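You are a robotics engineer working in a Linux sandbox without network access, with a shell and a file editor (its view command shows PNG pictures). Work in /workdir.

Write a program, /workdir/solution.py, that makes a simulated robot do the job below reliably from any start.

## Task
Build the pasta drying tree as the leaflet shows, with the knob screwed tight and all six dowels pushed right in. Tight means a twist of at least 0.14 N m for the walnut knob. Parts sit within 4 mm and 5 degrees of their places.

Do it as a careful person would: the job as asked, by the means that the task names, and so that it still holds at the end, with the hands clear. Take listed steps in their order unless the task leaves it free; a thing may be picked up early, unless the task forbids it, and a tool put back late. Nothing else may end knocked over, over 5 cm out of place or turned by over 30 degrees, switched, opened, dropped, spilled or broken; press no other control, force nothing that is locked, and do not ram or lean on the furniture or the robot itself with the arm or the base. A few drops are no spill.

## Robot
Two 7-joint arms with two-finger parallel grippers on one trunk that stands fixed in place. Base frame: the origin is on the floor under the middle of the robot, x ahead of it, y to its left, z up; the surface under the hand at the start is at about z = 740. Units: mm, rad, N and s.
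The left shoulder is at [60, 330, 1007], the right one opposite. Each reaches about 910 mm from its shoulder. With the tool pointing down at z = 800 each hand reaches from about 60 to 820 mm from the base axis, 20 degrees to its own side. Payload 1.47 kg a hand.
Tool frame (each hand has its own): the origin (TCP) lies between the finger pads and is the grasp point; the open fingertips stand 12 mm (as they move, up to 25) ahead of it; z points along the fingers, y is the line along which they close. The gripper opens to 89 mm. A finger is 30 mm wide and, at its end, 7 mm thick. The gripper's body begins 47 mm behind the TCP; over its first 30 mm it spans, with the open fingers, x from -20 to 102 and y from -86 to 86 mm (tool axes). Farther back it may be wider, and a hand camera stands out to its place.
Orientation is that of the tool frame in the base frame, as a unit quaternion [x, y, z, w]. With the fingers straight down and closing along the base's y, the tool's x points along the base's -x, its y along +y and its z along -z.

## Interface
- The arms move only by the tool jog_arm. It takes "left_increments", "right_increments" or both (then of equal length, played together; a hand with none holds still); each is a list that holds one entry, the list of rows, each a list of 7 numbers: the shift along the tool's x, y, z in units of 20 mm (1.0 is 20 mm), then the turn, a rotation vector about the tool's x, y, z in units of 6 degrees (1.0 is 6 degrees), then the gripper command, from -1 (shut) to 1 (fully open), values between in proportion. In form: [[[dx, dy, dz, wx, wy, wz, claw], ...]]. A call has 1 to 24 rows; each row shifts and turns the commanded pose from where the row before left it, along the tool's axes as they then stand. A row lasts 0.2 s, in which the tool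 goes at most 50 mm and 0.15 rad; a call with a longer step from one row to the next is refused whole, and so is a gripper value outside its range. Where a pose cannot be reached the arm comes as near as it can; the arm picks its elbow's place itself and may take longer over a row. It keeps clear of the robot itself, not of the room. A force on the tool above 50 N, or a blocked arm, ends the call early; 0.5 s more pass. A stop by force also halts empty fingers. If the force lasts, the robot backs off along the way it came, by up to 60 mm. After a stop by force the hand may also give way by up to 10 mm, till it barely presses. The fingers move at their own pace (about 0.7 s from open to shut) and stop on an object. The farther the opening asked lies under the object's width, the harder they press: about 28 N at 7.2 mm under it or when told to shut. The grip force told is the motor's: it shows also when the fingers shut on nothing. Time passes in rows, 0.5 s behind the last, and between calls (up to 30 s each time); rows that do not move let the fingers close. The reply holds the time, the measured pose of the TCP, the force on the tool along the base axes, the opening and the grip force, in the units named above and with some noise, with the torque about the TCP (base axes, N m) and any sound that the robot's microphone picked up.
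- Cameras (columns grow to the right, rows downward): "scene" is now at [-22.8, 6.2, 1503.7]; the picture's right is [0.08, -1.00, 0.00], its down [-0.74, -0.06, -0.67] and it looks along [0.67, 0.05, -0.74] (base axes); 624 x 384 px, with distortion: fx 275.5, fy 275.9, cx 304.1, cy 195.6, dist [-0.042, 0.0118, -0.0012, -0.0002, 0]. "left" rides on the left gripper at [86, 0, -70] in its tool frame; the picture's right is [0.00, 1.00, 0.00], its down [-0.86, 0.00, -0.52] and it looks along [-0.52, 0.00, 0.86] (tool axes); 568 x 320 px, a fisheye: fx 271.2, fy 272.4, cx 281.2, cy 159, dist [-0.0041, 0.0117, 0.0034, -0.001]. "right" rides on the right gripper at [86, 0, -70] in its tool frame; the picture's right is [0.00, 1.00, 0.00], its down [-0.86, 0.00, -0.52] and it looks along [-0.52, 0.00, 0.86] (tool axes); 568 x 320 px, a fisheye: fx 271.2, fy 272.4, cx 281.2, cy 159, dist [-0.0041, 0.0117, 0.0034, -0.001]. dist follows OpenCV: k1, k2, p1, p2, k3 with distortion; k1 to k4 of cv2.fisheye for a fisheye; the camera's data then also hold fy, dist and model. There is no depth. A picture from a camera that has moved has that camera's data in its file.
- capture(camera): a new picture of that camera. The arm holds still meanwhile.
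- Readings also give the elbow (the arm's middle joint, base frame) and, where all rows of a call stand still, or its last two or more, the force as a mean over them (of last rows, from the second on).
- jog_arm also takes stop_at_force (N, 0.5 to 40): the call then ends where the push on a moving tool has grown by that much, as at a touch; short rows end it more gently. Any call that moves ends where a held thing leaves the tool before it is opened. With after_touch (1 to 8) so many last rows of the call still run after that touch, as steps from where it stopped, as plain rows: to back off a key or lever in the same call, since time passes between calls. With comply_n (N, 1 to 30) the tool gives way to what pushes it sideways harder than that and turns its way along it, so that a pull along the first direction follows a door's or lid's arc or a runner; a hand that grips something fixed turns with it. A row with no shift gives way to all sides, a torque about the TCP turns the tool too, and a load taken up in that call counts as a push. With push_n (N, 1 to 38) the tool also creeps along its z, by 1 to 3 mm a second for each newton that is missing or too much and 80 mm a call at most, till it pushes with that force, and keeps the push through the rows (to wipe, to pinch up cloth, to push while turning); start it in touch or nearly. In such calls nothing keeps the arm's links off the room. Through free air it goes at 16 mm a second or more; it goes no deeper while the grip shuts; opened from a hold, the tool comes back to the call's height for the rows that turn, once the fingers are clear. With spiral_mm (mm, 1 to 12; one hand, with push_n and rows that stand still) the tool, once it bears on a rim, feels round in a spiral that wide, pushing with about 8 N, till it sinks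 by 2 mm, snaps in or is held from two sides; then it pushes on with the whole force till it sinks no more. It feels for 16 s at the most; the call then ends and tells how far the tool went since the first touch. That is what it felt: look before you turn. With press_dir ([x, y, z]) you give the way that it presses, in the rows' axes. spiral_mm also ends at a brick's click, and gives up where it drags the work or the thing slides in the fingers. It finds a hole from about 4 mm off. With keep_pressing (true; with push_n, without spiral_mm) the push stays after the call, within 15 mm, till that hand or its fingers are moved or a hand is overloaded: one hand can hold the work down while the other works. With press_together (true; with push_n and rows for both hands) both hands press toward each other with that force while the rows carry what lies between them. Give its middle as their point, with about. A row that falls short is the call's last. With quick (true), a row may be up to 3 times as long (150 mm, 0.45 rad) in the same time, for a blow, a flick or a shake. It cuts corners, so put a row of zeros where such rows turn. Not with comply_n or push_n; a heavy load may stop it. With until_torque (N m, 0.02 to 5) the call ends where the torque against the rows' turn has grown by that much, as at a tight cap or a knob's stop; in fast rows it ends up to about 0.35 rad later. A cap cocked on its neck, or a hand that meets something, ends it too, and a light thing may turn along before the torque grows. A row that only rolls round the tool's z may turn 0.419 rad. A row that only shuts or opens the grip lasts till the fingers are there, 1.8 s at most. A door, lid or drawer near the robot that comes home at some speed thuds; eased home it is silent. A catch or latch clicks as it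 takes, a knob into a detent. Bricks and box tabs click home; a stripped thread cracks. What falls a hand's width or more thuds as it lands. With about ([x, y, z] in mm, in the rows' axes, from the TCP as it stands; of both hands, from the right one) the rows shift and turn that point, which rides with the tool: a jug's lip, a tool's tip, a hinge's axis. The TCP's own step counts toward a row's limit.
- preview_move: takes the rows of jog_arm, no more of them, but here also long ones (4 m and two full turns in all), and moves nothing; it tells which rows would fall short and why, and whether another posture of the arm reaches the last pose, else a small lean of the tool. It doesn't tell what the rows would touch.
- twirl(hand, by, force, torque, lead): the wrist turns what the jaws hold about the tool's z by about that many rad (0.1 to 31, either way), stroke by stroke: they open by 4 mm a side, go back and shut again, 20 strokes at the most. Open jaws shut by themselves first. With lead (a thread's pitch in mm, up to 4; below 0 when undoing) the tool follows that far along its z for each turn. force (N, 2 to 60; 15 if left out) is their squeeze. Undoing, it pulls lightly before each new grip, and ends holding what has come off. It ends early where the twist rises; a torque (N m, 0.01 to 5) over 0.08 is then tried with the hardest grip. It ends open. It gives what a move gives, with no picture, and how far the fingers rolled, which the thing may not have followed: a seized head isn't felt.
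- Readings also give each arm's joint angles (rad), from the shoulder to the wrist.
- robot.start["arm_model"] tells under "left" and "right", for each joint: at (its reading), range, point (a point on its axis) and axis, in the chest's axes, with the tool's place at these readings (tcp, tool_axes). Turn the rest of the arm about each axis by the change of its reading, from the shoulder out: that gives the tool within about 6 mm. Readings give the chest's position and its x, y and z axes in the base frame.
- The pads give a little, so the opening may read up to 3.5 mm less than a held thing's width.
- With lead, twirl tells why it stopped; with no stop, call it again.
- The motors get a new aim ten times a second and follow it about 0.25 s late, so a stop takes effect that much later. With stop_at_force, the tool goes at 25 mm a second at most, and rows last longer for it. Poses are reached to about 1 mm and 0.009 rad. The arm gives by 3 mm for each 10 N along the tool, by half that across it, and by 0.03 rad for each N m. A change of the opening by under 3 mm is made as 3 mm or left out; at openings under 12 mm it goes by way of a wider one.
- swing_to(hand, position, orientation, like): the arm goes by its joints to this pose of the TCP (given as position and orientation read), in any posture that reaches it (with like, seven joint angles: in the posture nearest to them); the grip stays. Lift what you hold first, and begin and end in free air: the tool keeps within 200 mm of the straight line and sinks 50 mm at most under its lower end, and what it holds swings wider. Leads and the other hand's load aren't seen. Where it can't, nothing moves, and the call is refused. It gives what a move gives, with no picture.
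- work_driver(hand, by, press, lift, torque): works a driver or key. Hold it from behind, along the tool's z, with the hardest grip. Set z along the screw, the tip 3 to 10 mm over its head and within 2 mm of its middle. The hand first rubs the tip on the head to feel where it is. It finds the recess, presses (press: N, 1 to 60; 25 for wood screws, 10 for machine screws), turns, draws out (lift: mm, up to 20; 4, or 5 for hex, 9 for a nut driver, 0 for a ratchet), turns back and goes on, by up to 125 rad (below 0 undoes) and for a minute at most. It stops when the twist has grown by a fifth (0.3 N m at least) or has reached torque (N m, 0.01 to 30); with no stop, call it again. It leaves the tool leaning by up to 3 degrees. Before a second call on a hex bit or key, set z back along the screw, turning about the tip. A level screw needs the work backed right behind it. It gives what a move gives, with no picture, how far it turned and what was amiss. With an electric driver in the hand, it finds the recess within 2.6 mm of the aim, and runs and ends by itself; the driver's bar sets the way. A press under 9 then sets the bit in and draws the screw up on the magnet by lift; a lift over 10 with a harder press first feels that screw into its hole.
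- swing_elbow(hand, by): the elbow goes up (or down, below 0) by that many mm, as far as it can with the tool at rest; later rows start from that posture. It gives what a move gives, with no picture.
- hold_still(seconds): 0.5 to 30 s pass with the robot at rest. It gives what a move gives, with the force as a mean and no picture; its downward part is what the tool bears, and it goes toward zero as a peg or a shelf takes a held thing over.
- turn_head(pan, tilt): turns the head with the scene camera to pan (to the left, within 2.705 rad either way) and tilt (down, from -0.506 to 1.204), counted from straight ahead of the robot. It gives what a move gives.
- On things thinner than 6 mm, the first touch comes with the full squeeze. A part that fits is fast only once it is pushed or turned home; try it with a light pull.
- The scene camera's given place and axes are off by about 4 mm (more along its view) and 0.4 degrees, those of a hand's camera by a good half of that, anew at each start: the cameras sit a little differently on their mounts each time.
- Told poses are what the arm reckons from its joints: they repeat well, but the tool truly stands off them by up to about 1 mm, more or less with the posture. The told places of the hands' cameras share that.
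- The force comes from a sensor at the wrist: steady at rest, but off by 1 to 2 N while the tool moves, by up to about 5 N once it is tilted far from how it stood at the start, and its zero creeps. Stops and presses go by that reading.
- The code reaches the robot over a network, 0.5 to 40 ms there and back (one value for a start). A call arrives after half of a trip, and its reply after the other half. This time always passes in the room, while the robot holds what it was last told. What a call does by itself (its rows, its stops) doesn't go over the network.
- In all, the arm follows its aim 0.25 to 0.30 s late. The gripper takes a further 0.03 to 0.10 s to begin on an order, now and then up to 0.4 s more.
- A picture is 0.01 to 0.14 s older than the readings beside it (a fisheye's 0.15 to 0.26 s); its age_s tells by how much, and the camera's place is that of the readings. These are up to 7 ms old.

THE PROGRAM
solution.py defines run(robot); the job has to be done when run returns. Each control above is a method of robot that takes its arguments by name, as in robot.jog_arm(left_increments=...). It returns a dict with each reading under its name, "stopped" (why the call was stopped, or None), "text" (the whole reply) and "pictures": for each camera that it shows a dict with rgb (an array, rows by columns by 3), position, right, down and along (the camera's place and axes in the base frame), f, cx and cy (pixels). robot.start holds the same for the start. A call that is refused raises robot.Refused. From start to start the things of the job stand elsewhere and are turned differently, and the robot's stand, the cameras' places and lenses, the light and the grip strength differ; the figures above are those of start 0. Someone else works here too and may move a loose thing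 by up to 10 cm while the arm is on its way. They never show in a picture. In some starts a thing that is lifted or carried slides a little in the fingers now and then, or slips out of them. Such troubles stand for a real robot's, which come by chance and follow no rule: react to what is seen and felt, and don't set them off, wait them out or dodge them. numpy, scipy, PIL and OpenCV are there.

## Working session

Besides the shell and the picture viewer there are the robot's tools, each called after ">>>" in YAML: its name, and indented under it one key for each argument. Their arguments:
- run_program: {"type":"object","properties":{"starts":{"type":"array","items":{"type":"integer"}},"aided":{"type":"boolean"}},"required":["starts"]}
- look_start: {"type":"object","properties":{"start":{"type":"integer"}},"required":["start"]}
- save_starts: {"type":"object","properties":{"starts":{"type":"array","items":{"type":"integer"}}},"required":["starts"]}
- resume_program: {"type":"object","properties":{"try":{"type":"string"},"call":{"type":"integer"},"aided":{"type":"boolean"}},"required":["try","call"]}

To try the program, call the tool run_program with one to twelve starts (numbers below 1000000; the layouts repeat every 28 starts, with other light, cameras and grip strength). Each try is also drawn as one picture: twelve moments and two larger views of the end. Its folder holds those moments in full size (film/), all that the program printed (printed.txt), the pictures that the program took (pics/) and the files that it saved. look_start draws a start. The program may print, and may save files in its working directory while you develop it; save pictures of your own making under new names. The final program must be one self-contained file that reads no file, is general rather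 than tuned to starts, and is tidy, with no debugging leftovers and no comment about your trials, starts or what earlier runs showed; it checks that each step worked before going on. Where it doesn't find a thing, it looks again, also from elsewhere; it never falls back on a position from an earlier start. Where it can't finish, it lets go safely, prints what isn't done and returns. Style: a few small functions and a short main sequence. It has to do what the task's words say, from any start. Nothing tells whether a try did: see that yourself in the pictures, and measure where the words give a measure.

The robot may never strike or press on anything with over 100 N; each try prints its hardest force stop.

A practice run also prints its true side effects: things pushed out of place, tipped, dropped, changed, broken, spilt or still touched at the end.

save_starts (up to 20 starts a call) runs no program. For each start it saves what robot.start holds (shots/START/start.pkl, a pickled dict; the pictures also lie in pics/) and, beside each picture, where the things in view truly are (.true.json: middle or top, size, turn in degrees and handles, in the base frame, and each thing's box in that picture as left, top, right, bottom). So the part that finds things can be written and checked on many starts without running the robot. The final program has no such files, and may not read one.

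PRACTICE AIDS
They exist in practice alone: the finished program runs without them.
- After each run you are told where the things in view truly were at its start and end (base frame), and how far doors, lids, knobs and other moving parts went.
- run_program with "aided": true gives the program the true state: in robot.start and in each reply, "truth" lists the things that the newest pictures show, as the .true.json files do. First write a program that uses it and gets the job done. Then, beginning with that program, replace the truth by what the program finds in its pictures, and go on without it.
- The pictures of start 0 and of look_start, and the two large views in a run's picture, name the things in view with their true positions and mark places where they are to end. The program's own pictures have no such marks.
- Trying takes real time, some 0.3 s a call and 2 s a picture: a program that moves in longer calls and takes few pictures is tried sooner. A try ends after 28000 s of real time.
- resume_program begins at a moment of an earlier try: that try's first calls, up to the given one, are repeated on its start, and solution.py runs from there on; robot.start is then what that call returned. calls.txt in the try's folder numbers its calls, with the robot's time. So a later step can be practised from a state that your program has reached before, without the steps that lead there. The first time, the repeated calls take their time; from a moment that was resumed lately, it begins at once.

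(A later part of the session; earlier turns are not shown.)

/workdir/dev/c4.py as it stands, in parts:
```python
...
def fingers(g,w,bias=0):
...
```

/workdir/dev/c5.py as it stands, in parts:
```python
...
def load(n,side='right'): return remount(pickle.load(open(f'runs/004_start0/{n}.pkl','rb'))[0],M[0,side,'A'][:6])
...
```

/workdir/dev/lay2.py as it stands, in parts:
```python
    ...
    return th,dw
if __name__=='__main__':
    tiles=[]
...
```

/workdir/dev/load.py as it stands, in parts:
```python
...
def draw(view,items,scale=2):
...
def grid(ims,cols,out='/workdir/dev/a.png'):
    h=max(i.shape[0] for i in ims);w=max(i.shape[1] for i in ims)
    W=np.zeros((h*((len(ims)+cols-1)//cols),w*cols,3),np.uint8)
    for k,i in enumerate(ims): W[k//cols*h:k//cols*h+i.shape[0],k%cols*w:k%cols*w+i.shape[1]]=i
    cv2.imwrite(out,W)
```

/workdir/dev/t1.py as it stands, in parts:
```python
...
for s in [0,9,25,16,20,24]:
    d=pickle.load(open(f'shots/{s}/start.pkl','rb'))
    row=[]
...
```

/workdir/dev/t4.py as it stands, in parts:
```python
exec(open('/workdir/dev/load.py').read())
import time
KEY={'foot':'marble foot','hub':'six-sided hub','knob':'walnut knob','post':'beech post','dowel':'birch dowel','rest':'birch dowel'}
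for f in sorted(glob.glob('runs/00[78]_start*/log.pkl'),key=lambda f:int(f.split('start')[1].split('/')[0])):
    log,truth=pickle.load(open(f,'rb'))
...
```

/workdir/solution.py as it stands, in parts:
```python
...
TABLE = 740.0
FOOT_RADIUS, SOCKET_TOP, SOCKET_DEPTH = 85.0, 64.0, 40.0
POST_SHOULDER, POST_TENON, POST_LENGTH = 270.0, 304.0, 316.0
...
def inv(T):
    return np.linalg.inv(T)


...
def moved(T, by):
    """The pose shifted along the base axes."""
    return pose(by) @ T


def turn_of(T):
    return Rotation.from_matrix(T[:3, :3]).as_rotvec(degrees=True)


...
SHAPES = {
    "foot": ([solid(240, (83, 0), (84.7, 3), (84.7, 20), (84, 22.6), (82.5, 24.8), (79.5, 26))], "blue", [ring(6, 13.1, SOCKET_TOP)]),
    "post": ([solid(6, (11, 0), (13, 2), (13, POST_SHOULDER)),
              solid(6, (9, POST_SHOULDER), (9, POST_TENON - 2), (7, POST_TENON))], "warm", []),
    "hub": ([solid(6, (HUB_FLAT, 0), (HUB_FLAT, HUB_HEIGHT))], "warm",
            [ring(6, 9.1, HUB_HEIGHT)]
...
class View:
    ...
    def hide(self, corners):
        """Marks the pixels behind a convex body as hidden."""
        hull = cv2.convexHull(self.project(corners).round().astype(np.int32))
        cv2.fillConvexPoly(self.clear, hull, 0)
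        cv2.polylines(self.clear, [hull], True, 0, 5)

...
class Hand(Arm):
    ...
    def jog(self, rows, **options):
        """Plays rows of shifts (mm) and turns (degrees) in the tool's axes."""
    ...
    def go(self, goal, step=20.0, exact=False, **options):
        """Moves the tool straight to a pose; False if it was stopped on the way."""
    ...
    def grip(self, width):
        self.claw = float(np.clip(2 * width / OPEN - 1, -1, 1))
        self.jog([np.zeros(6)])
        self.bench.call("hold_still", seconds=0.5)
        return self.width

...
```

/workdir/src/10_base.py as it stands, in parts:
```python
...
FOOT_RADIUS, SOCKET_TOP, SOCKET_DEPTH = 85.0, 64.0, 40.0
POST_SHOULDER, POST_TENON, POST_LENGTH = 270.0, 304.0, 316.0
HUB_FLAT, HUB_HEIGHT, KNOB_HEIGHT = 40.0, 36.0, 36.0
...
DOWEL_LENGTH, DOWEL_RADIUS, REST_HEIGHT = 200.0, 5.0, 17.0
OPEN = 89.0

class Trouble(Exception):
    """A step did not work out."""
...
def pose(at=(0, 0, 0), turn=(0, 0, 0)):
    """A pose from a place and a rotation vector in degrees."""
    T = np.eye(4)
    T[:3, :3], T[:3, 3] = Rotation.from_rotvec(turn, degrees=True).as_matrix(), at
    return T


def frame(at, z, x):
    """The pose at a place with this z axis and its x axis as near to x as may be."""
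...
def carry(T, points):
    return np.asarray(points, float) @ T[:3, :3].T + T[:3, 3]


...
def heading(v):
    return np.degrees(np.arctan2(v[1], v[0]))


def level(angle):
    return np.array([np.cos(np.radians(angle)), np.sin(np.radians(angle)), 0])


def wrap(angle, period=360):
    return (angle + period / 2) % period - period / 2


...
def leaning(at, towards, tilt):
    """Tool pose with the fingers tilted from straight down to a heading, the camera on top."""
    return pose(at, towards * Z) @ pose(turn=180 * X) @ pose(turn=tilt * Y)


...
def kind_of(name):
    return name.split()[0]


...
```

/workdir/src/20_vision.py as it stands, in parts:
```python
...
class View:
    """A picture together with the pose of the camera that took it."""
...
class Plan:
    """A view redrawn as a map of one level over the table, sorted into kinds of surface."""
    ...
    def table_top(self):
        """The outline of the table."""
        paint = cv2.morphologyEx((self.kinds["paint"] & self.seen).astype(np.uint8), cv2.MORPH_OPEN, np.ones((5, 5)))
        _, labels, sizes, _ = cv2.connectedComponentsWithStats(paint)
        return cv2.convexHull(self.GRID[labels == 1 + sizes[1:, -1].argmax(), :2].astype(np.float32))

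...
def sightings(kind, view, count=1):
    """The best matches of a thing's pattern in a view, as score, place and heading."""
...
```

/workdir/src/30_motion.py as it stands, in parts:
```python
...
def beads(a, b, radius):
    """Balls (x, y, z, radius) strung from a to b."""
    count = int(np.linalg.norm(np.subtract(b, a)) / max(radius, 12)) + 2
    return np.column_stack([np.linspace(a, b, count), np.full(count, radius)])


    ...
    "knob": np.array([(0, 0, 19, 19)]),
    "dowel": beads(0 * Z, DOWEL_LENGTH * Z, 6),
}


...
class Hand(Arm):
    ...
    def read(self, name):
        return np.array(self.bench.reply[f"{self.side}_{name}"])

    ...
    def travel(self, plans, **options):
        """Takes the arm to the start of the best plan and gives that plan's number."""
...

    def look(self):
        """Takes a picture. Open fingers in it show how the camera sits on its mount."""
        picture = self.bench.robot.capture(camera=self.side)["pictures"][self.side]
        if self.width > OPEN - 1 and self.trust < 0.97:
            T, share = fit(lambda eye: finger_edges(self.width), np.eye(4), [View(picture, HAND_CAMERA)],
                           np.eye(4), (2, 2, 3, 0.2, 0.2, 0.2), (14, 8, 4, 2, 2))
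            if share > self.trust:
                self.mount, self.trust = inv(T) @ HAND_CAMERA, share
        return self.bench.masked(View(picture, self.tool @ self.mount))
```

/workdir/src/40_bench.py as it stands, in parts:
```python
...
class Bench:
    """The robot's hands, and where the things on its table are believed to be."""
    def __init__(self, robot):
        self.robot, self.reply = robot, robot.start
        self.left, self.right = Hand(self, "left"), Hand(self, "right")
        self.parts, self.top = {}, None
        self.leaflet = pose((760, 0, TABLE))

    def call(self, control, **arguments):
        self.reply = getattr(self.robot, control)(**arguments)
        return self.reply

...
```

```bash
cd /workdir && cat >> src/40_bench.py <<'EOF'

    def survey(self, names):
        """Parks both arms and finds the table and some loose parts with the head's camera."""
        for hand in (self.left, self.right):
            hand.park()
        for pan, tilt in ((0, 0.85), (0.25, 0.75), (-0.25, 0.95)):
            self.call("turn_head", pan=pan, tilt=tilt)
            view = View(self.robot.capture(camera="scene")["pictures"]["scene"])
            if self.top is None:
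                self.top = Plan(view, 0).table_top()
                _, place, angle = sightings("leaflet", view)[0]
                self.leaflet = pose(place, angle * Z)
            for name in list(names):
                score, place, angle = sightings(name, view)[0]
                if score > 0.52:
                    self.parts[name] = resting(name, place, angle)[0]
                    names = [other for other in names if other != name]
            if not names:
                return
        raise Trouble("not found: " + ", ".join(names))

    def find(self, name, view):
        """Measures a part that rests on the table; False if the view does not show it."""
        def fitted(T):
            return fit_part(name, T, [view], pose(middle(name, T)), (15, 15, 0.3, 0.05, 0.05, 15))

        T, share = fitted(self.parts[name])
        if share < 0.85:
            guesses = [T for _, place, angle in sightings(name, view, 2) for T in resting(name, place, angle)]
            T, share = max([(T, share), *map(fitted, guesses)], key=lambda result: result[1])
        if share > 0.6:
            self.parts[name] = T
        return share > 0.6

    def shift_tree(self, change):
        for name in self.built:
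            self.parts[name] = change @ self.parts[name]


def middle(name, T):
    return carry(T, LENGTHS[kind_of(name)] / 2 * Z)


def resting(kind, place, angle):
    """The poses in which a part may rest at a place where its pattern was seen."""
    if kind in ("post", "dowel"):
        heights = [13] if kind == "post" else [REST_HEIGHT, DOWEL_RADIUS]
        return [frame(place + height * Z - way * LENGTHS[kind] / 2, way, Z)
                for height in heights for way in (-level(angle), level(angle))]
    return [pose(place, (angle + turn) * Z) for turn in (0, 20, 40)]
EOF
python - <<'EOF'
p='/workdir/src/10_base.py'; s=open(p).read()
s=s.replace("OPEN = 89.0",'''LENGTHS = {"foot": SOCKET_TOP, "post": POST_LENGTH, "hub": HUB_HEIGHT, "knob": KNOB_HEIGHT,
           "dowel": DOWEL_LENGTH, "rest": REST_HEIGHT}
OPEN = 89.0''')
open(p,'w').write(s)
p='/workdir/src/40_bench.py'; s=open(p).read()
s=s.replace("self.parts, self.top = {}, None","self.parts, self.built, self.top = {}, [\"foot\"], None")
open(p,'w').write(s)
p='/workdir/src/30_motion.py'; s=open(p).read()
s=s.replace('''    "dowel": beads(0 * Z, DOWEL_LENGTH * Z, 6),
''','''    "dowel": beads(0 * Z, DOWEL_LENGTH * Z, 6),
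    "rest": np.zeros((0, 4)),
''')
s=s.replace('''    def look(self):''','''    def park(self):
        side = np.sign(self.shoulder[1])
        self.travel([[leaning((330, side * 620, 1080), side * 45, 30)]])

    def look(self):''')
open(p,'w').write(s)
EOF
cat > dev/t6.py <<'EOF'
exec(open('/workdir/dev/load.py').read())
import time
KEY={'foot':'marble foot','hub':'six-sided hub','knob':'walnut knob','post':'beech post'}
ims=[];data=[]
_fp=fit_part
def fit_part(*a,**k):
    r=_fp(*a,**k); shares.append(r[1]); return r
for f in sorted(glob.glob('runs/00[78]_start*/log.pkl'),key=lambda f:int(f.split('start')[1].split('/')[0])):
    log,truth=pickle.load(open(f,'rb')); s=int(f.split('start')[1].split('/')[0])
    class R: start=pickle.load(open(f'shots/{s}/start.pkl','rb'))
    b=Bench(R); sv=View(log[0]['pic']); out=f'{s:2d} '
    for l in log[1:]:
        name=l['tag']; v=View(l['pic'],l['camera']); v.clear=l['clear']
        if name=='dowels': continue
        _,pl,an=sightings(name,sv)[0]; b.parts[name]=resting(name,pl,an)[0]
        shares=[]; ok=b.find(name,v); T=b.parts[name]; t=[t for t in truth if t['name']==KEY[name]][0]
        e=middle(name,T)-t['centre']
        ya=wrap(heading(T[:3,2])-t['yaw'],180) if name=='post' else wrap(heading(T[:3,0])-t['yaw'],60)
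        out+=f'| {name} {shares[0]:.2f} {max(shares):.2f} {e[0]:4.1f} {e[1]:4.1f} {ya if name!="knob" else 0:4.1f} '
        data.append((s,name,v,T,t))
        if s in (2,17): ims.append(draw(v,[(name,T)],1.5))
    print(out)
grid(ims,2); pickle.dump([(s,n,v.lens,v.camera,v.clear,T,t) for s,n,v,T,t in data],open('dev/fits.pkl','wb'))
EOF
python dev/t6.py
```

```text
 0 | knob 1.00 1.00  1.1  1.0  0.0 | hub 1.00 1.00  0.1  0.2  0.4 | post 1.00 1.00  0.9 -0.8  0.2 | foot 1.00 1.00  0.3  0.3 -0.1 
 1 | knob 1.00 1.00  0.3  1.2  0.0 | hub 1.00 1.00  0.0  0.4  0.7 | post 1.00 1.00 -0.1 -0.4 -0.2 | foot 1.00 1.00  0.1  0.1 -0.8 
 2 | knob 1.00 1.00  2.0  0.3  0.0 | hub 0.15 0.98  1.4  0.5 -0.2 | post 1.00 1.00  0.4 -0.4  0.1 | foot 1.00 1.00  0.3 -0.2  0.7 
 3 | knob 1.00 1.00  0.2  0.0  0.0 | hub 0.13 0.89  1.1  0.6 -0.3 | post 1.00 1.00  0.1  0.0  0.0 | foot 1.00 1.00  0.1  0.2  0.2 
 4 | knob 1.00 1.00  0.4 -0.4  0.0 | hub 0.98 0.98  0.5 -0.4 -0.4 | foot 1.00 1.00  0.1  0.3  0.3 
 5 | knob 1.00 1.00  1.6  0.4  0.0 | hub 0.99 0.99  0.9 -0.2  0.1 | post 1.00 1.00  0.7 -1.1  0.2 | foot 1.00 1.00  0.4 -0.2 -0.2 
 6 | knob 0.00 1.00  1.1  0.8  0.0 | hub 0.08 0.88  0.5  0.2  0.5 | foot 1.00 1.00  0.9  1.3  0.0 
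 7 | knob 0.98 0.98 -0.1  0.7  0.0 | hub 0.93 0.93 -1.4  0.4  0.9 | foot 1.00 1.00 -0.8  0.5  1.1 
 8 | knob 1.00 1.00 -0.2 -0.6  0.0 | hub 0.86 0.86 -0.2  0.5  0.1 | post 0.57 0.57  7.0  4.5  1.0 | foot 1.00 1.00 -0.4 -0.0 -0.8 
 9 | knob 1.00 1.00  1.1 -1.2  0.0 | hub 0.93 0.93  1.8 -0.5  1.1 | post 1.00 1.00  0.7 -2.1  0.3 | foot 1.00 1.00  1.3 -0.6  0.9 
10 | knob 1.00 1.00  0.7  1.4  0.0 | hub 0.99 0.99  0.7  0.7  0.1 | foot 0.99 0.99  0.2  0.6 -0.1 
11 | knob 1.00 1.00  1.0 -0.4  0.0 | hub 0.92 0.92  0.6 -0.4  0.2 | post 1.00 1.00  0.1 -0.7 -0.4 | foot 1.00 1.00  0.5 -0.1 -0.2 
13 | knob 1.00 1.00 -0.0 -0.3  0.0 | hub 1.00 1.00  0.2  0.2  0.5 | post 0.97 0.97 -0.0 -0.8  0.2 | foot 0.99 0.99 -0.1  0.0  0.1 
14 | knob 1.00 1.00 -0.1  0.6  0.0 | hub 0.94 0.94 -0.3 -0.1  0.1 | post 1.00 1.00 -0.1 -1.3  0.3 | foot 1.00 1.00  0.4 -0.4 -0.1 
17 | knob 1.00 1.00  0.0  0.0  0.0 | hub 0.93 0.93  0.1  0.0 -0.1 | post 1.00 1.00 -0.5  0.2  0.2 | foot 1.00 1.00 -0.5  0.1  0.2 
19 | knob 0.98 0.98  0.6 -0.4  0.0 | hub 0.25 0.99  0.4  0.3  0.0 | post 1.00 1.00  0.4 -0.6  0.1 | foot 0.77 1.00  0.7 -0.2  0.3 
20 | knob 0.98 0.98  0.4 -0.4  0.0 | hub 0.98 0.98  0.0  0.0  0.1 | post 1.00 1.00  0.6 -0.6  0.2 | foot 0.80 1.00  0.0 -0.0 -0.2 
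21 | knob 0.98 0.98 -0.2  1.0  0.0 | hub 0.96 0.96 -0.1  1.2  0.4 | post 1.00 1.00  0.2 -0.6 -0.3 | foot 1.00 1.00  0.7  0.8  1.8 
22 | knob 0.98 0.98 -0.5  0.4  0.0 | hub 1.00 1.00 -0.1  0.7  0.1 | post 0.93 0.93  0.1  0.2 -0.1 | foot 1.00 1.00 -0.5  0.9 -0.4 
23 | knob 0.92 0.92  0.9  0.7  0.0 | hub 1.00 1.00  0.3 -0.1  0.2 | post 0.83 1.00  0.1 -0.2 -0.1 | foot 1.00 1.00 -0.2 -0.1  0.0 
25 | knob 1.00 1.00  1.2  0.4  0.0 | hub 1.00 1.00  0.4  0.1  0.3 | post 1.00 1.00  0.2 -0.2  0.1 | foot 0.82 1.00 -0.3  0.6  0.6 
```

View /workdir/dev/a.png

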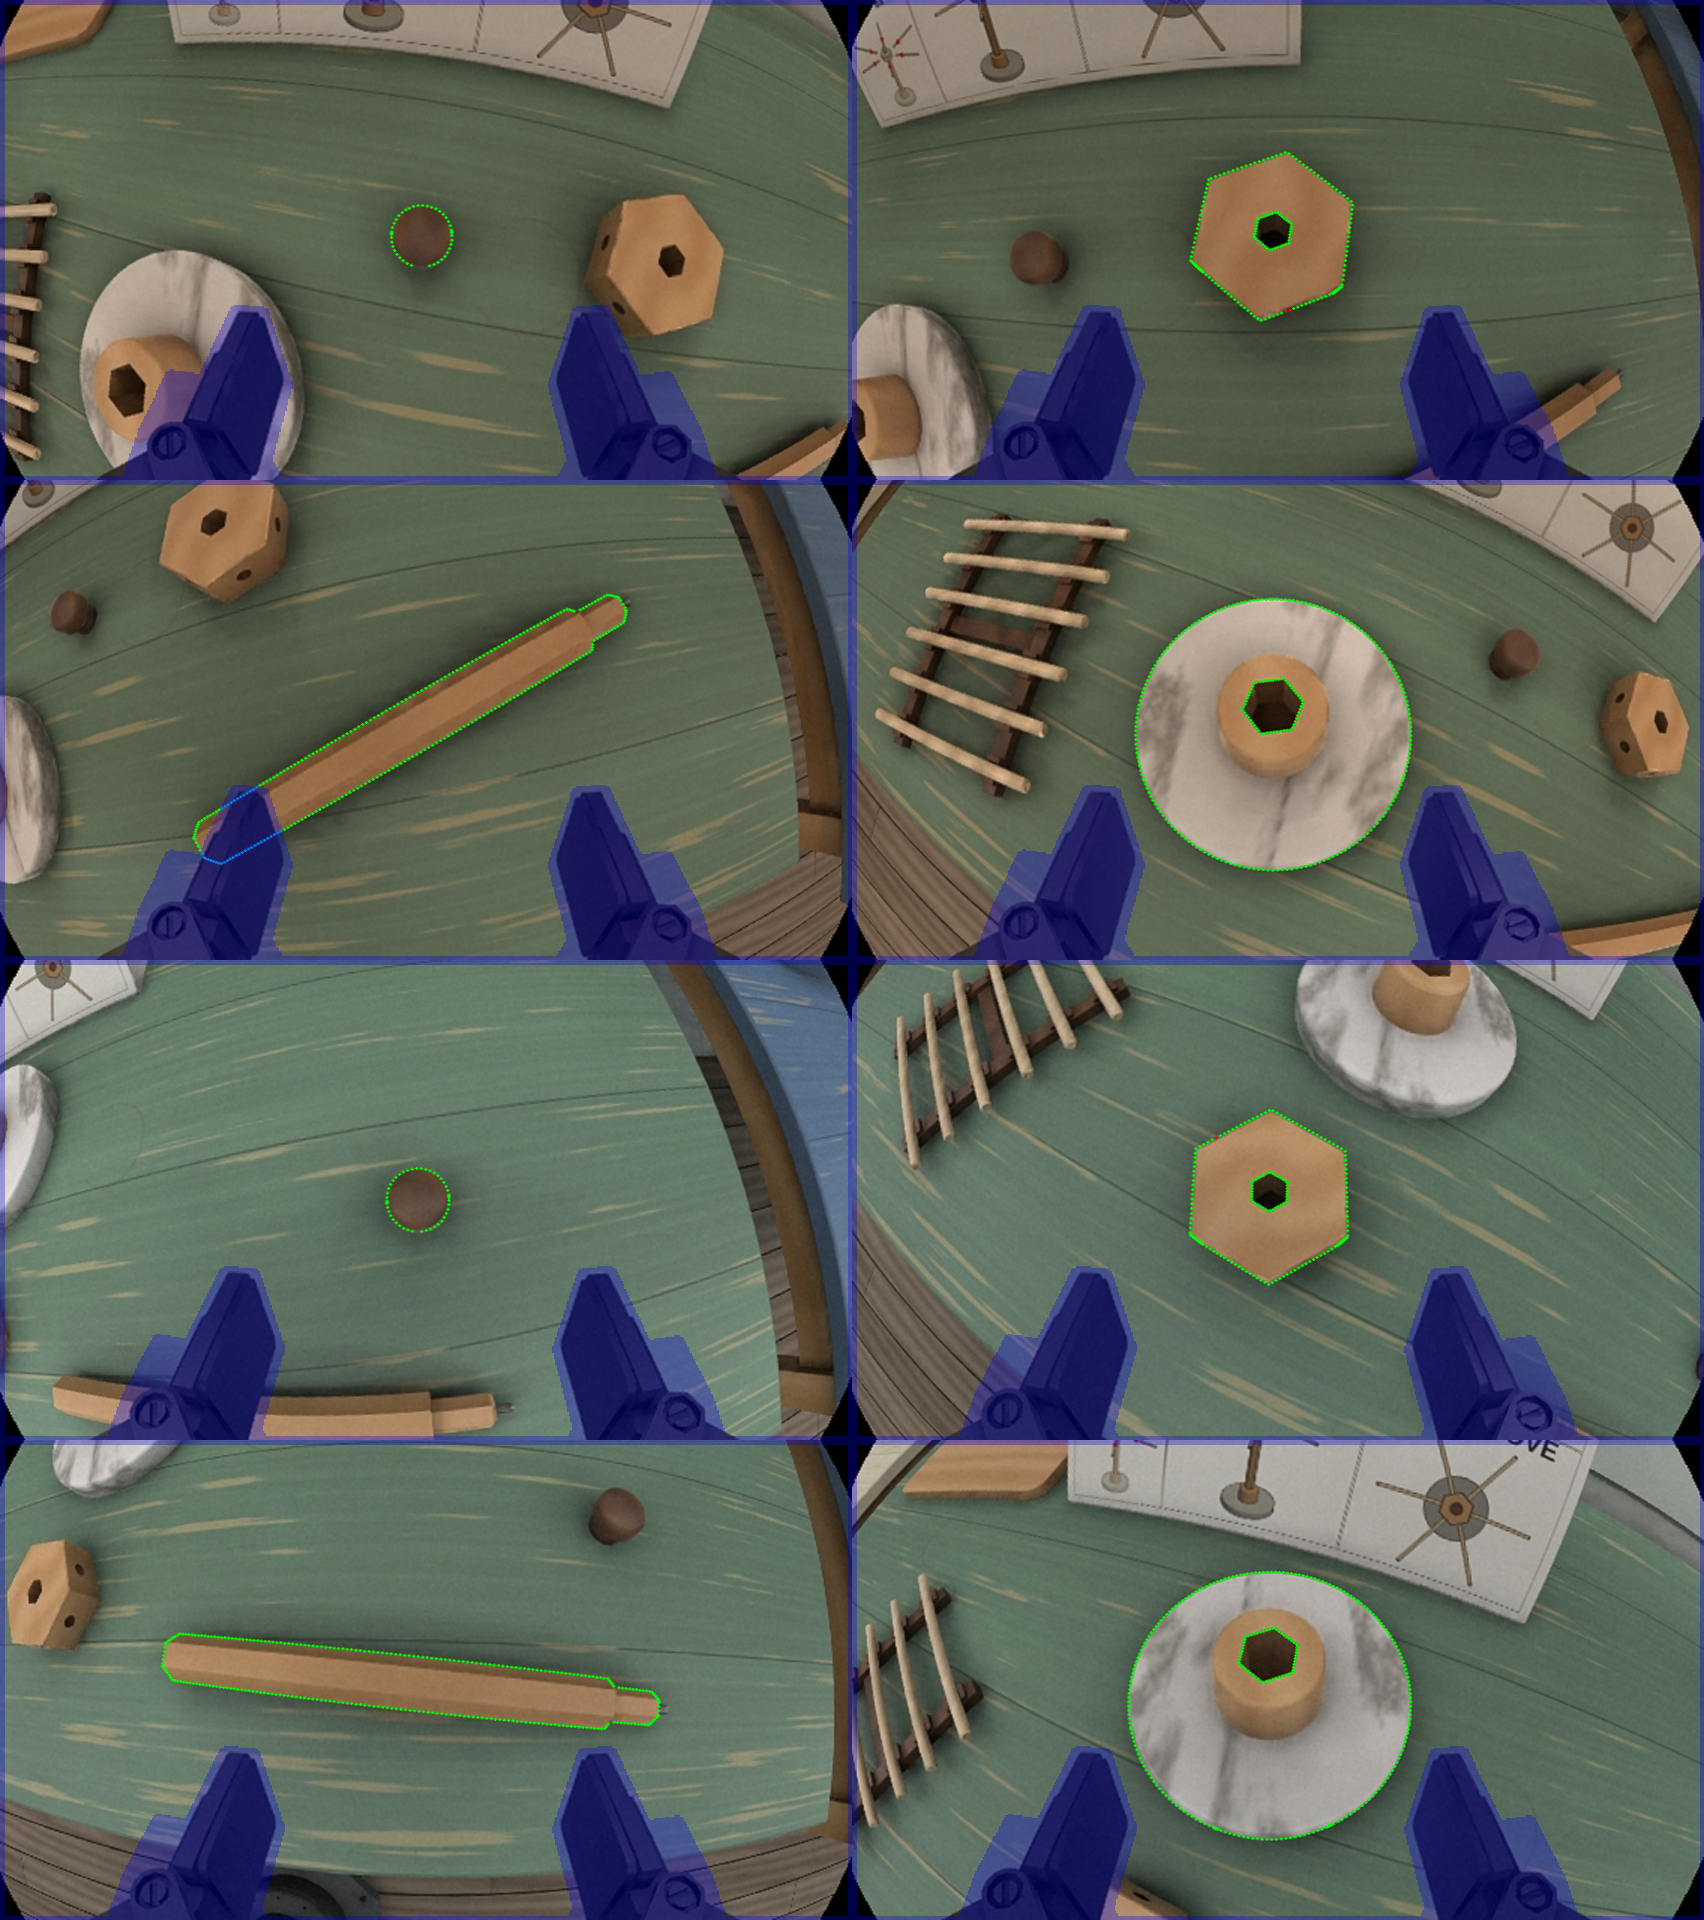

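```bash
cd /workdir && cat > src/50_handling.py <<'EOF'


# ---------------------------------------------------------------- handling parts

# For each part: the opening to come with, and the range of the opening once it is held.
OPENINGS = {"post": (50, 23, 31), "hub": (OPEN, 75, 82), "knob": (60, 28, 36), "dowel": (30, 5, 11.5)}
IN_FINGERS = (4, 0.5, 4, 0.5, 4, 0.5)


def grasps(name, T):
    """The tool poses that can take a resting part, each with a cost."""
    if name == "post":
        return [(T @ leaning((14.6, 0, 100), 180, 75), 0)]
    if name == "hub":
        return [(T @ leaning(28 * Z, 30 + 60 * k, tilt), abs(tilt - 40) / 50)
                for k in range(6) for tilt in (25, 40, 55)]
    if name == "knob":
        return [(leaning(T[:3, 3] + (33 - tilt / 10) * Z, towards, tilt), 10 * tilt)
                for towards in range(-90, 91, 30) for tilt in (0, 35)]
    found = []
    for way, roll in product((1, -1), (0, 10, -10, 20, -20, 30, -30)):
        axis = frame(middle(name, T), Z, way * T[:3, 2]) @ pose(-30 * X, roll * X)
        corners = np.array(list(product((-15, 15), (-19, 19), [23.5])))
        lowest = carry(axis @ leaning((0, 0, 0), 0, 55), corners)[:, 2].min()
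        rise = (max(axis[2, 3] - 10.5, TABLE + 1) - lowest) / np.cos(np.radians(roll))
        found.append((axis @ leaning(rise * Z, 0, 55), abs(roll) / 12))
    return found


def backed(T, by=60):
    """A tool pose drawn back and up from T."""
    return moved(T, by * (0.7 * Z - T[:3, 2]))


def pick_plans(name, T, upright=False):
    options = [(G, cost) for G, cost in grasps(name, T) if not upright or cost < 100]
    return {"plans": [[backed(G), G, moved(G, 70 * Z)] for G, _ in options], "spare": [name],
            "costs": [cost for _, cost in options], "width": OPENINGS[name][0]}


def change(name, before, after):
    """How far a part has moved, in mm, with a degree counted as one."""
    return max(np.linalg.norm(middle(name, after) - middle(name, before)),
               np.linalg.norm(turn_of(inv(before) @ after)) if name != "knob" else 0)


def pick_up(hand, name, upright=False):
    """Takes a part off the table, checking its place up to the moment the fingers close."""
    bench, (opening, least, most) = hand.bench, OPENINGS[name]
    for _ in range(6):
        believed = bench.parts[name]
        options = pick_plans(name, believed, upright)
        if hand.width < OPEN - 2:
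            hand.grip(OPEN)
        start, grasp, _ = options["plans"][hand.travel(**options)]
        if not bench.find(name, hand.look()):
            raise Trouble(f"the {name} is not where it was")
        if change(name, believed, bench.parts[name]) > 8:
            continue
        shift = pose(middle(name, bench.parts[name]) - middle(name, believed))
        grasp = (shift if name == "knob" else bench.parts[name] @ inv(believed)) @ grasp
        hand.grip(opening)
        hand.go(backed(grasp, 25))
        believed = bench.parts[name]
        if (hand.go(grasp, exact=True, stop_at_force=7) and bench.find(name, hand.look())
                and change(name, believed, bench.parts[name]) < 2.5):
            break
        hand.go(start)
    else:
        raise Trouble(f"the {name} does not stay in place")
    if not least < hand.grip(0) < most:
        raise Trouble(f"the fingers missed the {name}")
    hand.load, hand.grasp = name, inv(hand.tool) @ bench.parts[name]
    hand.go(moved(hand.tool, 70 * Z), step=12)
    check_load(hand, [hand.look()])


def check_load(hand, views):
    """Measures how the held part sits in the fingers."""
    name = hand.load
    if hand.width < OPENINGS[name][1]:
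        raise Trouble(f"the {name} has left the fingers")
    T, share = fit_part(name, hand.tool @ hand.grasp, views, hand.tool, IN_FINGERS)
    if share < 0.4:
        raise Trouble(f"the {name} has shifted in the fingers")
    hand.grasp = inv(hand.tool) @ T


def let_go(hand, back=60):
    """Opens the fingers round a part that stands by itself, and draws back."""
    if hand.load:
        hand.bench.parts[hand.load] = hand.tool @ hand.grasp
    hand.load = None
    hand.grip(min(hand.width + 22, OPEN))
    hand.go(backed(hand.tool, back))


def press(hand, way, force, rows=10, **options):
    """Pushes the tool along a direction with a force."""
    hand.jog([np.zeros(6)] * rows, push_n=force, press_dir=(way @ hand.tool[:3, :3]).tolist(), **options)
EOF
cat > src/60_steps.py <<'EOF'


# ---------------------------------------------------------------- the steps

SEATS = {"post": ("foot", SOCKET_TOP - SOCKET_DEPTH, SOCKET_DEPTH),
         "hub": ("post", POST_SHOULDER, POST_LENGTH - POST_SHOULDER), "knob": ("hub", HUB_HEIGHT, 10)}


def measure_tree(bench, name, views):
    """Finds the top of the tree again; it may have slid, turned or leant a little."""
    T, share = fit_part(name, bench.parts[name], views, bench.parts["foot"], (8, 8, 0.4, 0.1, 0.1, 8))
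    if share < 0.5:
        raise Trouble(f"the {name} is not where it was")
    bench.shift_tree(T @ inv(bench.parts[name]))


def hold_over(hand, name):
    """Brings the held part just over its seat, lined up by the hand's camera. Gives the seat's pose."""
    bench, (below, height, depth) = hand.bench, SEATS[name]
    seats = [pose(height * Z, turn * Z) for turn in range(0, 360, 30 if name == "knob" else 60)]
    tool = lambda seat, up: bench.parts[below] @ pose(up * Z) @ seat @ inv(hand.grasp)
    plans = [[tool(seat, depth + 40) @ pose(VIEWPOINTS[name]), tool(seat, depth + 25), tool(seat, 0)]
             for seat in seats]
    seat = seats[hand.travel(plans, spare=bench.built)]
    view = hand.look()
    check_load(hand, [view])
    for corners in SHAPES[name][0]:
        view.hide(carry(hand.tool @ hand.grasp, corners))
    if below == "foot":
        believed = bench.parts["foot"]
        if not bench.find("foot", view) or change("foot", believed, bench.parts["foot"]) > 10:
            return None
    else:
        measure_tree(bench, below, [view])
    hand.go(tool(seat, depth + 25))
    check_load(hand, [hand.look()])
    hand.go(tool(seat, depth + 4), step=8, exact=True)
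    return bench.parts[below] @ seat


VIEWPOINTS = {"post": (0, 70, -110), "hub": (-50, 0, -70), "knob": (-55, 0, -20)}


def push_on(bench, name):
    """Fits the post into the foot, or the hub onto the post."""
    hand = bench.right
    if hand.load != name:
        pick_up(hand, name)
    seat = None
    while seat is None:
        seat = hold_over(hand, name)
    press(hand, -Z, 20, spiral_mm=4)
    bench.call("hold_still", seconds=0.6)
    print("SEAT", name, (inv(seat) @ hand.tool @ hand.grasp)[:3, 3], turn_of(inv(seat) @ hand.tool @ hand.grasp))
    let_go(hand)
    bench.parts[name] = seat
    bench.built.append(name)


def slide_tree(bench, spot):
    """Slides the foot to a spot, holding the post low down."""
    hand, post = bench.right, bench.parts["post"]
    way = (spot - post[:3, 3]) * (1, 1, 0)
    shifts = [pose(spot, turn * Z) @ pose(way - spot) for turn in (0, 20, -20, 40, -40)]
    options = [(post @ leaning(70 * Z, towards, 72) @ pose(-8 * Z), shift)
               for towards in range(30, 390, 60) for shift in shifts]
    plans = [[G @ pose(-70 * Z), G, shift @ G, shift @ G @ pose(-70 * Z)] for G, shift in options]
    hand.grip(60)
    grasp, shift = options[hand.travel(plans, spare=bench.built)]
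    hand.go(grasp, exact=True, stop_at_force=7)
    hand.grip(0)
    hand.go(shift @ grasp, step=8)
    bench.shift_tree(shift)
    hand.grip(60)
    hand.go(hand.tool @ pose(-70 * Z))


def screw_knob(bench):
    hand = bench.right
    pick_up(hand, "knob", upright=True)
    seat = hold_over(hand, "knob")
    press(hand, -Z, 6)
    print("SEAT knob", (inv(seat) @ hand.tool @ hand.grasp)[:3, 3])
    for _ in range(3):
        reply = bench.call("twirl", hand="right", by=31, force=15, torque=0.2, lead=1.0)
        print("SEAT knob", (inv(seat) @ hand.tool @ hand.grasp)[:3, 3])
        if reply["stopped"]:
            break
    let_go(hand)
    bench.parts["knob"] = seat
    bench.built.append("knob")


def run(robot):
    bench = Bench(robot)
    bench.survey(["foot", "post", "hub", "knob", "rest"])
    push_on(bench, "post")
    slide_tree(bench, np.array([560, -150, 0]))
    push_on(bench, "hub")
    screw_knob(bench)
EOF
cat > dev/debug.py <<'EOF'


# ======================================================== development wrapper
import pickle as _pk, sys as _sys, traceback as _tb, builtins as _bi
np.set_printoptions(precision=1,suppress=True,linewidth=200)
_LOG=[]; _OUT=open('log.txt','w'); _N=[0]; _TRUTH=[None]; _PICS=[]
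def _log(*a): _bi.print(_N[0],*a,file=_OUT); _OUT.flush()
def print(*a): _bi.print(*a); _log('##',*a)
def _where():
    f=_sys._getframe(2); names=[]
    while f and len(names)<5:
        n=f.f_code.co_name
        if not n.startswith(('_','<')) and n not in('call','jog','fit_part','fitted','run'): names.append(n)
        if n=='run': break
        f=f.f_back
    return '<'.join(names)
class _Robot:
    def __init__(s,r): s.r=r; s.start=r.start; s.Refused=r.Refused
    def __getattr__(s,name):
        def f(**k):
            _N[0]+=1
            try: r=getattr(s.r,name)(**k)
            except s.r.Refused as e: _log(name,_where(),'REFUSED',e); raise
            if name=='capture':
                for p in r['pictures'].values(): p['call']=_N[0]
                _TRUTH[0]=r.get('truth')
                if r.get('truth'): _log('   truth',k['camera'],'; '.join(f"{t['name'].split()[-1]} {t['centre']} {t['yaw']:.0f}/{t['tilt']}" for t in r['truth'] if 'leaflet' not in t['name']).replace('.0',''))
                return r
            side=k.get('hand') or ('left' if 'left_increments' in k else 'right' if 'right_increments' in k else f.__globals__.get('_SIDE','right'))
            f.__globals__['_SIDE']=side
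            opt={a:(np.round(b,2).tolist() if a=='press_dir' else b) for a,b in k.items() if 'increments' not in a and a not in('hand','position','orientation','like','seconds')}
            std=('clock','left_','right_','chest ','head pan')
            extra=' | '.join(l for l in r['text'].split('\n') if l.strip() and not l.startswith(std))
            _log(f"t{r['clock']:.0f}",name,side[0],_where(),opt or '',np.array(r[side+'_position']),'F',np.array(r[side+'_wrist_force']),'M',r[side+'_moment'],'w',r[side+'_gripper_width'],('STOP '+str(r['stopped'])) if r['stopped'] else '',extra[:400])
            return r
        return f
_fit_part=fit_part
def fit_part(name,T,views,about,leeway,*a,**k):
    R,share=_fit_part(name,T,views,about,leeway,*a,**k)
    d=inv(about)@R@inv(T)@about
    _log('   FIT',len(_LOG),name,_where(),f'share {share:.2f}','mid',middle(name,R),'moved',d[:3,3],turn_of(d))
    for v in views:
        if not any(v.lens is p for p in _PICS): _PICS.append(v.lens)
    _LOG.append(dict(name=name,T0=T,T=R,share=share,about=about,leeway=leeway,call=_N[0],where=_where(),truth=_TRUTH[0],views=[(v.lens,v.camera,np.packbits(v.clear)) for v in views]))
    return R,share
_run=run
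def run(robot):
    try: _run(_Robot(robot))
    except Exception: print(_tb.format_exc()[-900:])
    finally: _pk.dump(_LOG,open('fits.pkl','wb'))
EOF
cat > dev/show.py <<'EOF'
exec(open('/workdir/dev/load.py').read())
def views_of(l):
    out=[]
    for lens,cam,clear in l['views']:
        v=View(lens,cam); v.clear=np.unpackbits(clear).reshape(v.clear.shape); out.append(v)
    return out
if __name__=='__main__':
    L=pickle.load(open(f'/workdir/runs/{sys.argv[1]}/fits.pkl','rb')); ims=[]
    for i in map(int,sys.argv[3:]):
        for v in views_of(L[i]):
            im=draw(v,[(kind_of(L[i]['name']),L[i]['T'])],float(sys.argv[2]))
            cv2.putText(im,f"{i} {L[i]['where'][:40]} {L[i]['share']:.2f}",(8,18),0,0.5,(0,255,255)); ims.append(im)
    grid(ims,max(1,int(3.2/float(sys.argv[2]))))
EOF
cat > mk.sh <<'EOF'
#!/bin/sh
cd /workdir; cat src/*.py > solution.py; [ "$1" = final ] || cat dev/debug.py >> solution.py; python -m py_compile solution.py; wc -l solution.py
EOF
chmod +x mk.sh; ./mk.sh
```

```text
956 solution.py
```

>>> run_program:
  starts: [2]
  aided: true

```text
start 2: the program ran to its end; ended at 124 s after 89 calls; force stops 0; side effects: tree hub is still touched; picture: runs/009_start2/film.png
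truly, at the start (base frame, mm): marble foot middle [627.0, -56.0, 772.0], turned -87.0 degrees; beech post middle [610.0, -445.0, 753.0], turned 108.0 degrees; six-sided hub middle [760.0, -340.0, 758.0], turned 20.0 degrees; birch dowel middle [499.0, 172.0, 757.0], turned 11.0 degrees; birch dowel middle [538.0, 180.0, 757.0], turned 11.0 degrees; birch dowel middle [577.0, 187.0, 757.0], turned 11.0 degrees; birch dowel middle [618.0, 195.0, 757.0], turned -169.0 degrees; birch dowel middle [656.0, 202.0, 757.0], turned 11.0 degrees; birch dowel middle [695.0, 209.0, 757.0], turned 11.0 degrees; walnut knob middle [748.0, -191.0, 758.0], turned 55.0 degrees; dowel rest middle [598.0, 191.0, 748.0], turned -79.0 degrees
truly, at the end (base frame, mm): marble foot middle [563.0, -137.0, 772.0], turned -106.0 degrees; beech post middle [563.0, -137.0, 922.0], turned -46.0 degrees; six-sided hub middle [504.0, -200.0, 1180.0], turned 72.0 degrees; birch dowel middle [499.0, 172.0, 757.0], turned 11.0 degrees; birch dowel middle [538.0, 180.0, 757.0], turned 11.0 degrees; birch dowel middle [577.0, 187.0, 757.0], turned 11.0 degrees; birch dowel middle [618.0, 195.0, 757.0], turned -169.0 degrees; birch dowel middle [656.0, 202.0, 757.0], turned 11.0 degrees; birch dowel middle [695.0, 209.0, 757.0], turned 11.0 degrees; walnut knob middle [748.0, -191.0, 758.0], turned 55.0 degrees
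SEAT post [ 0.2  0.5 -0.9] [0.2 0.6 0.2]
Traceback (most recent call last):
  File "solution.py", line 954, in run
    try: _run(_Robot(robot))
         ~~~~^^^^^^^^^^^^^^^
  File "solution.py", line 905, in run
    push_on(bench, "hub")
    ~~~~~~~^^^^^^^^^^^^^^
  File "solution.py", line 857, in push_on
    seat = hold_over(hand, name)
  File "solution.py", line 840, in hold_over
    measure_tree(bench, below, [view])
    ~~~~~~~~~~~~^^^^^^^^^^^^^^^^^^^^^^
  File "solution.py", line 819, in measure_tree
    raise Trouble(f"the {name} is not where it was")
<run_path>.Trouble: the post is not where it was
```

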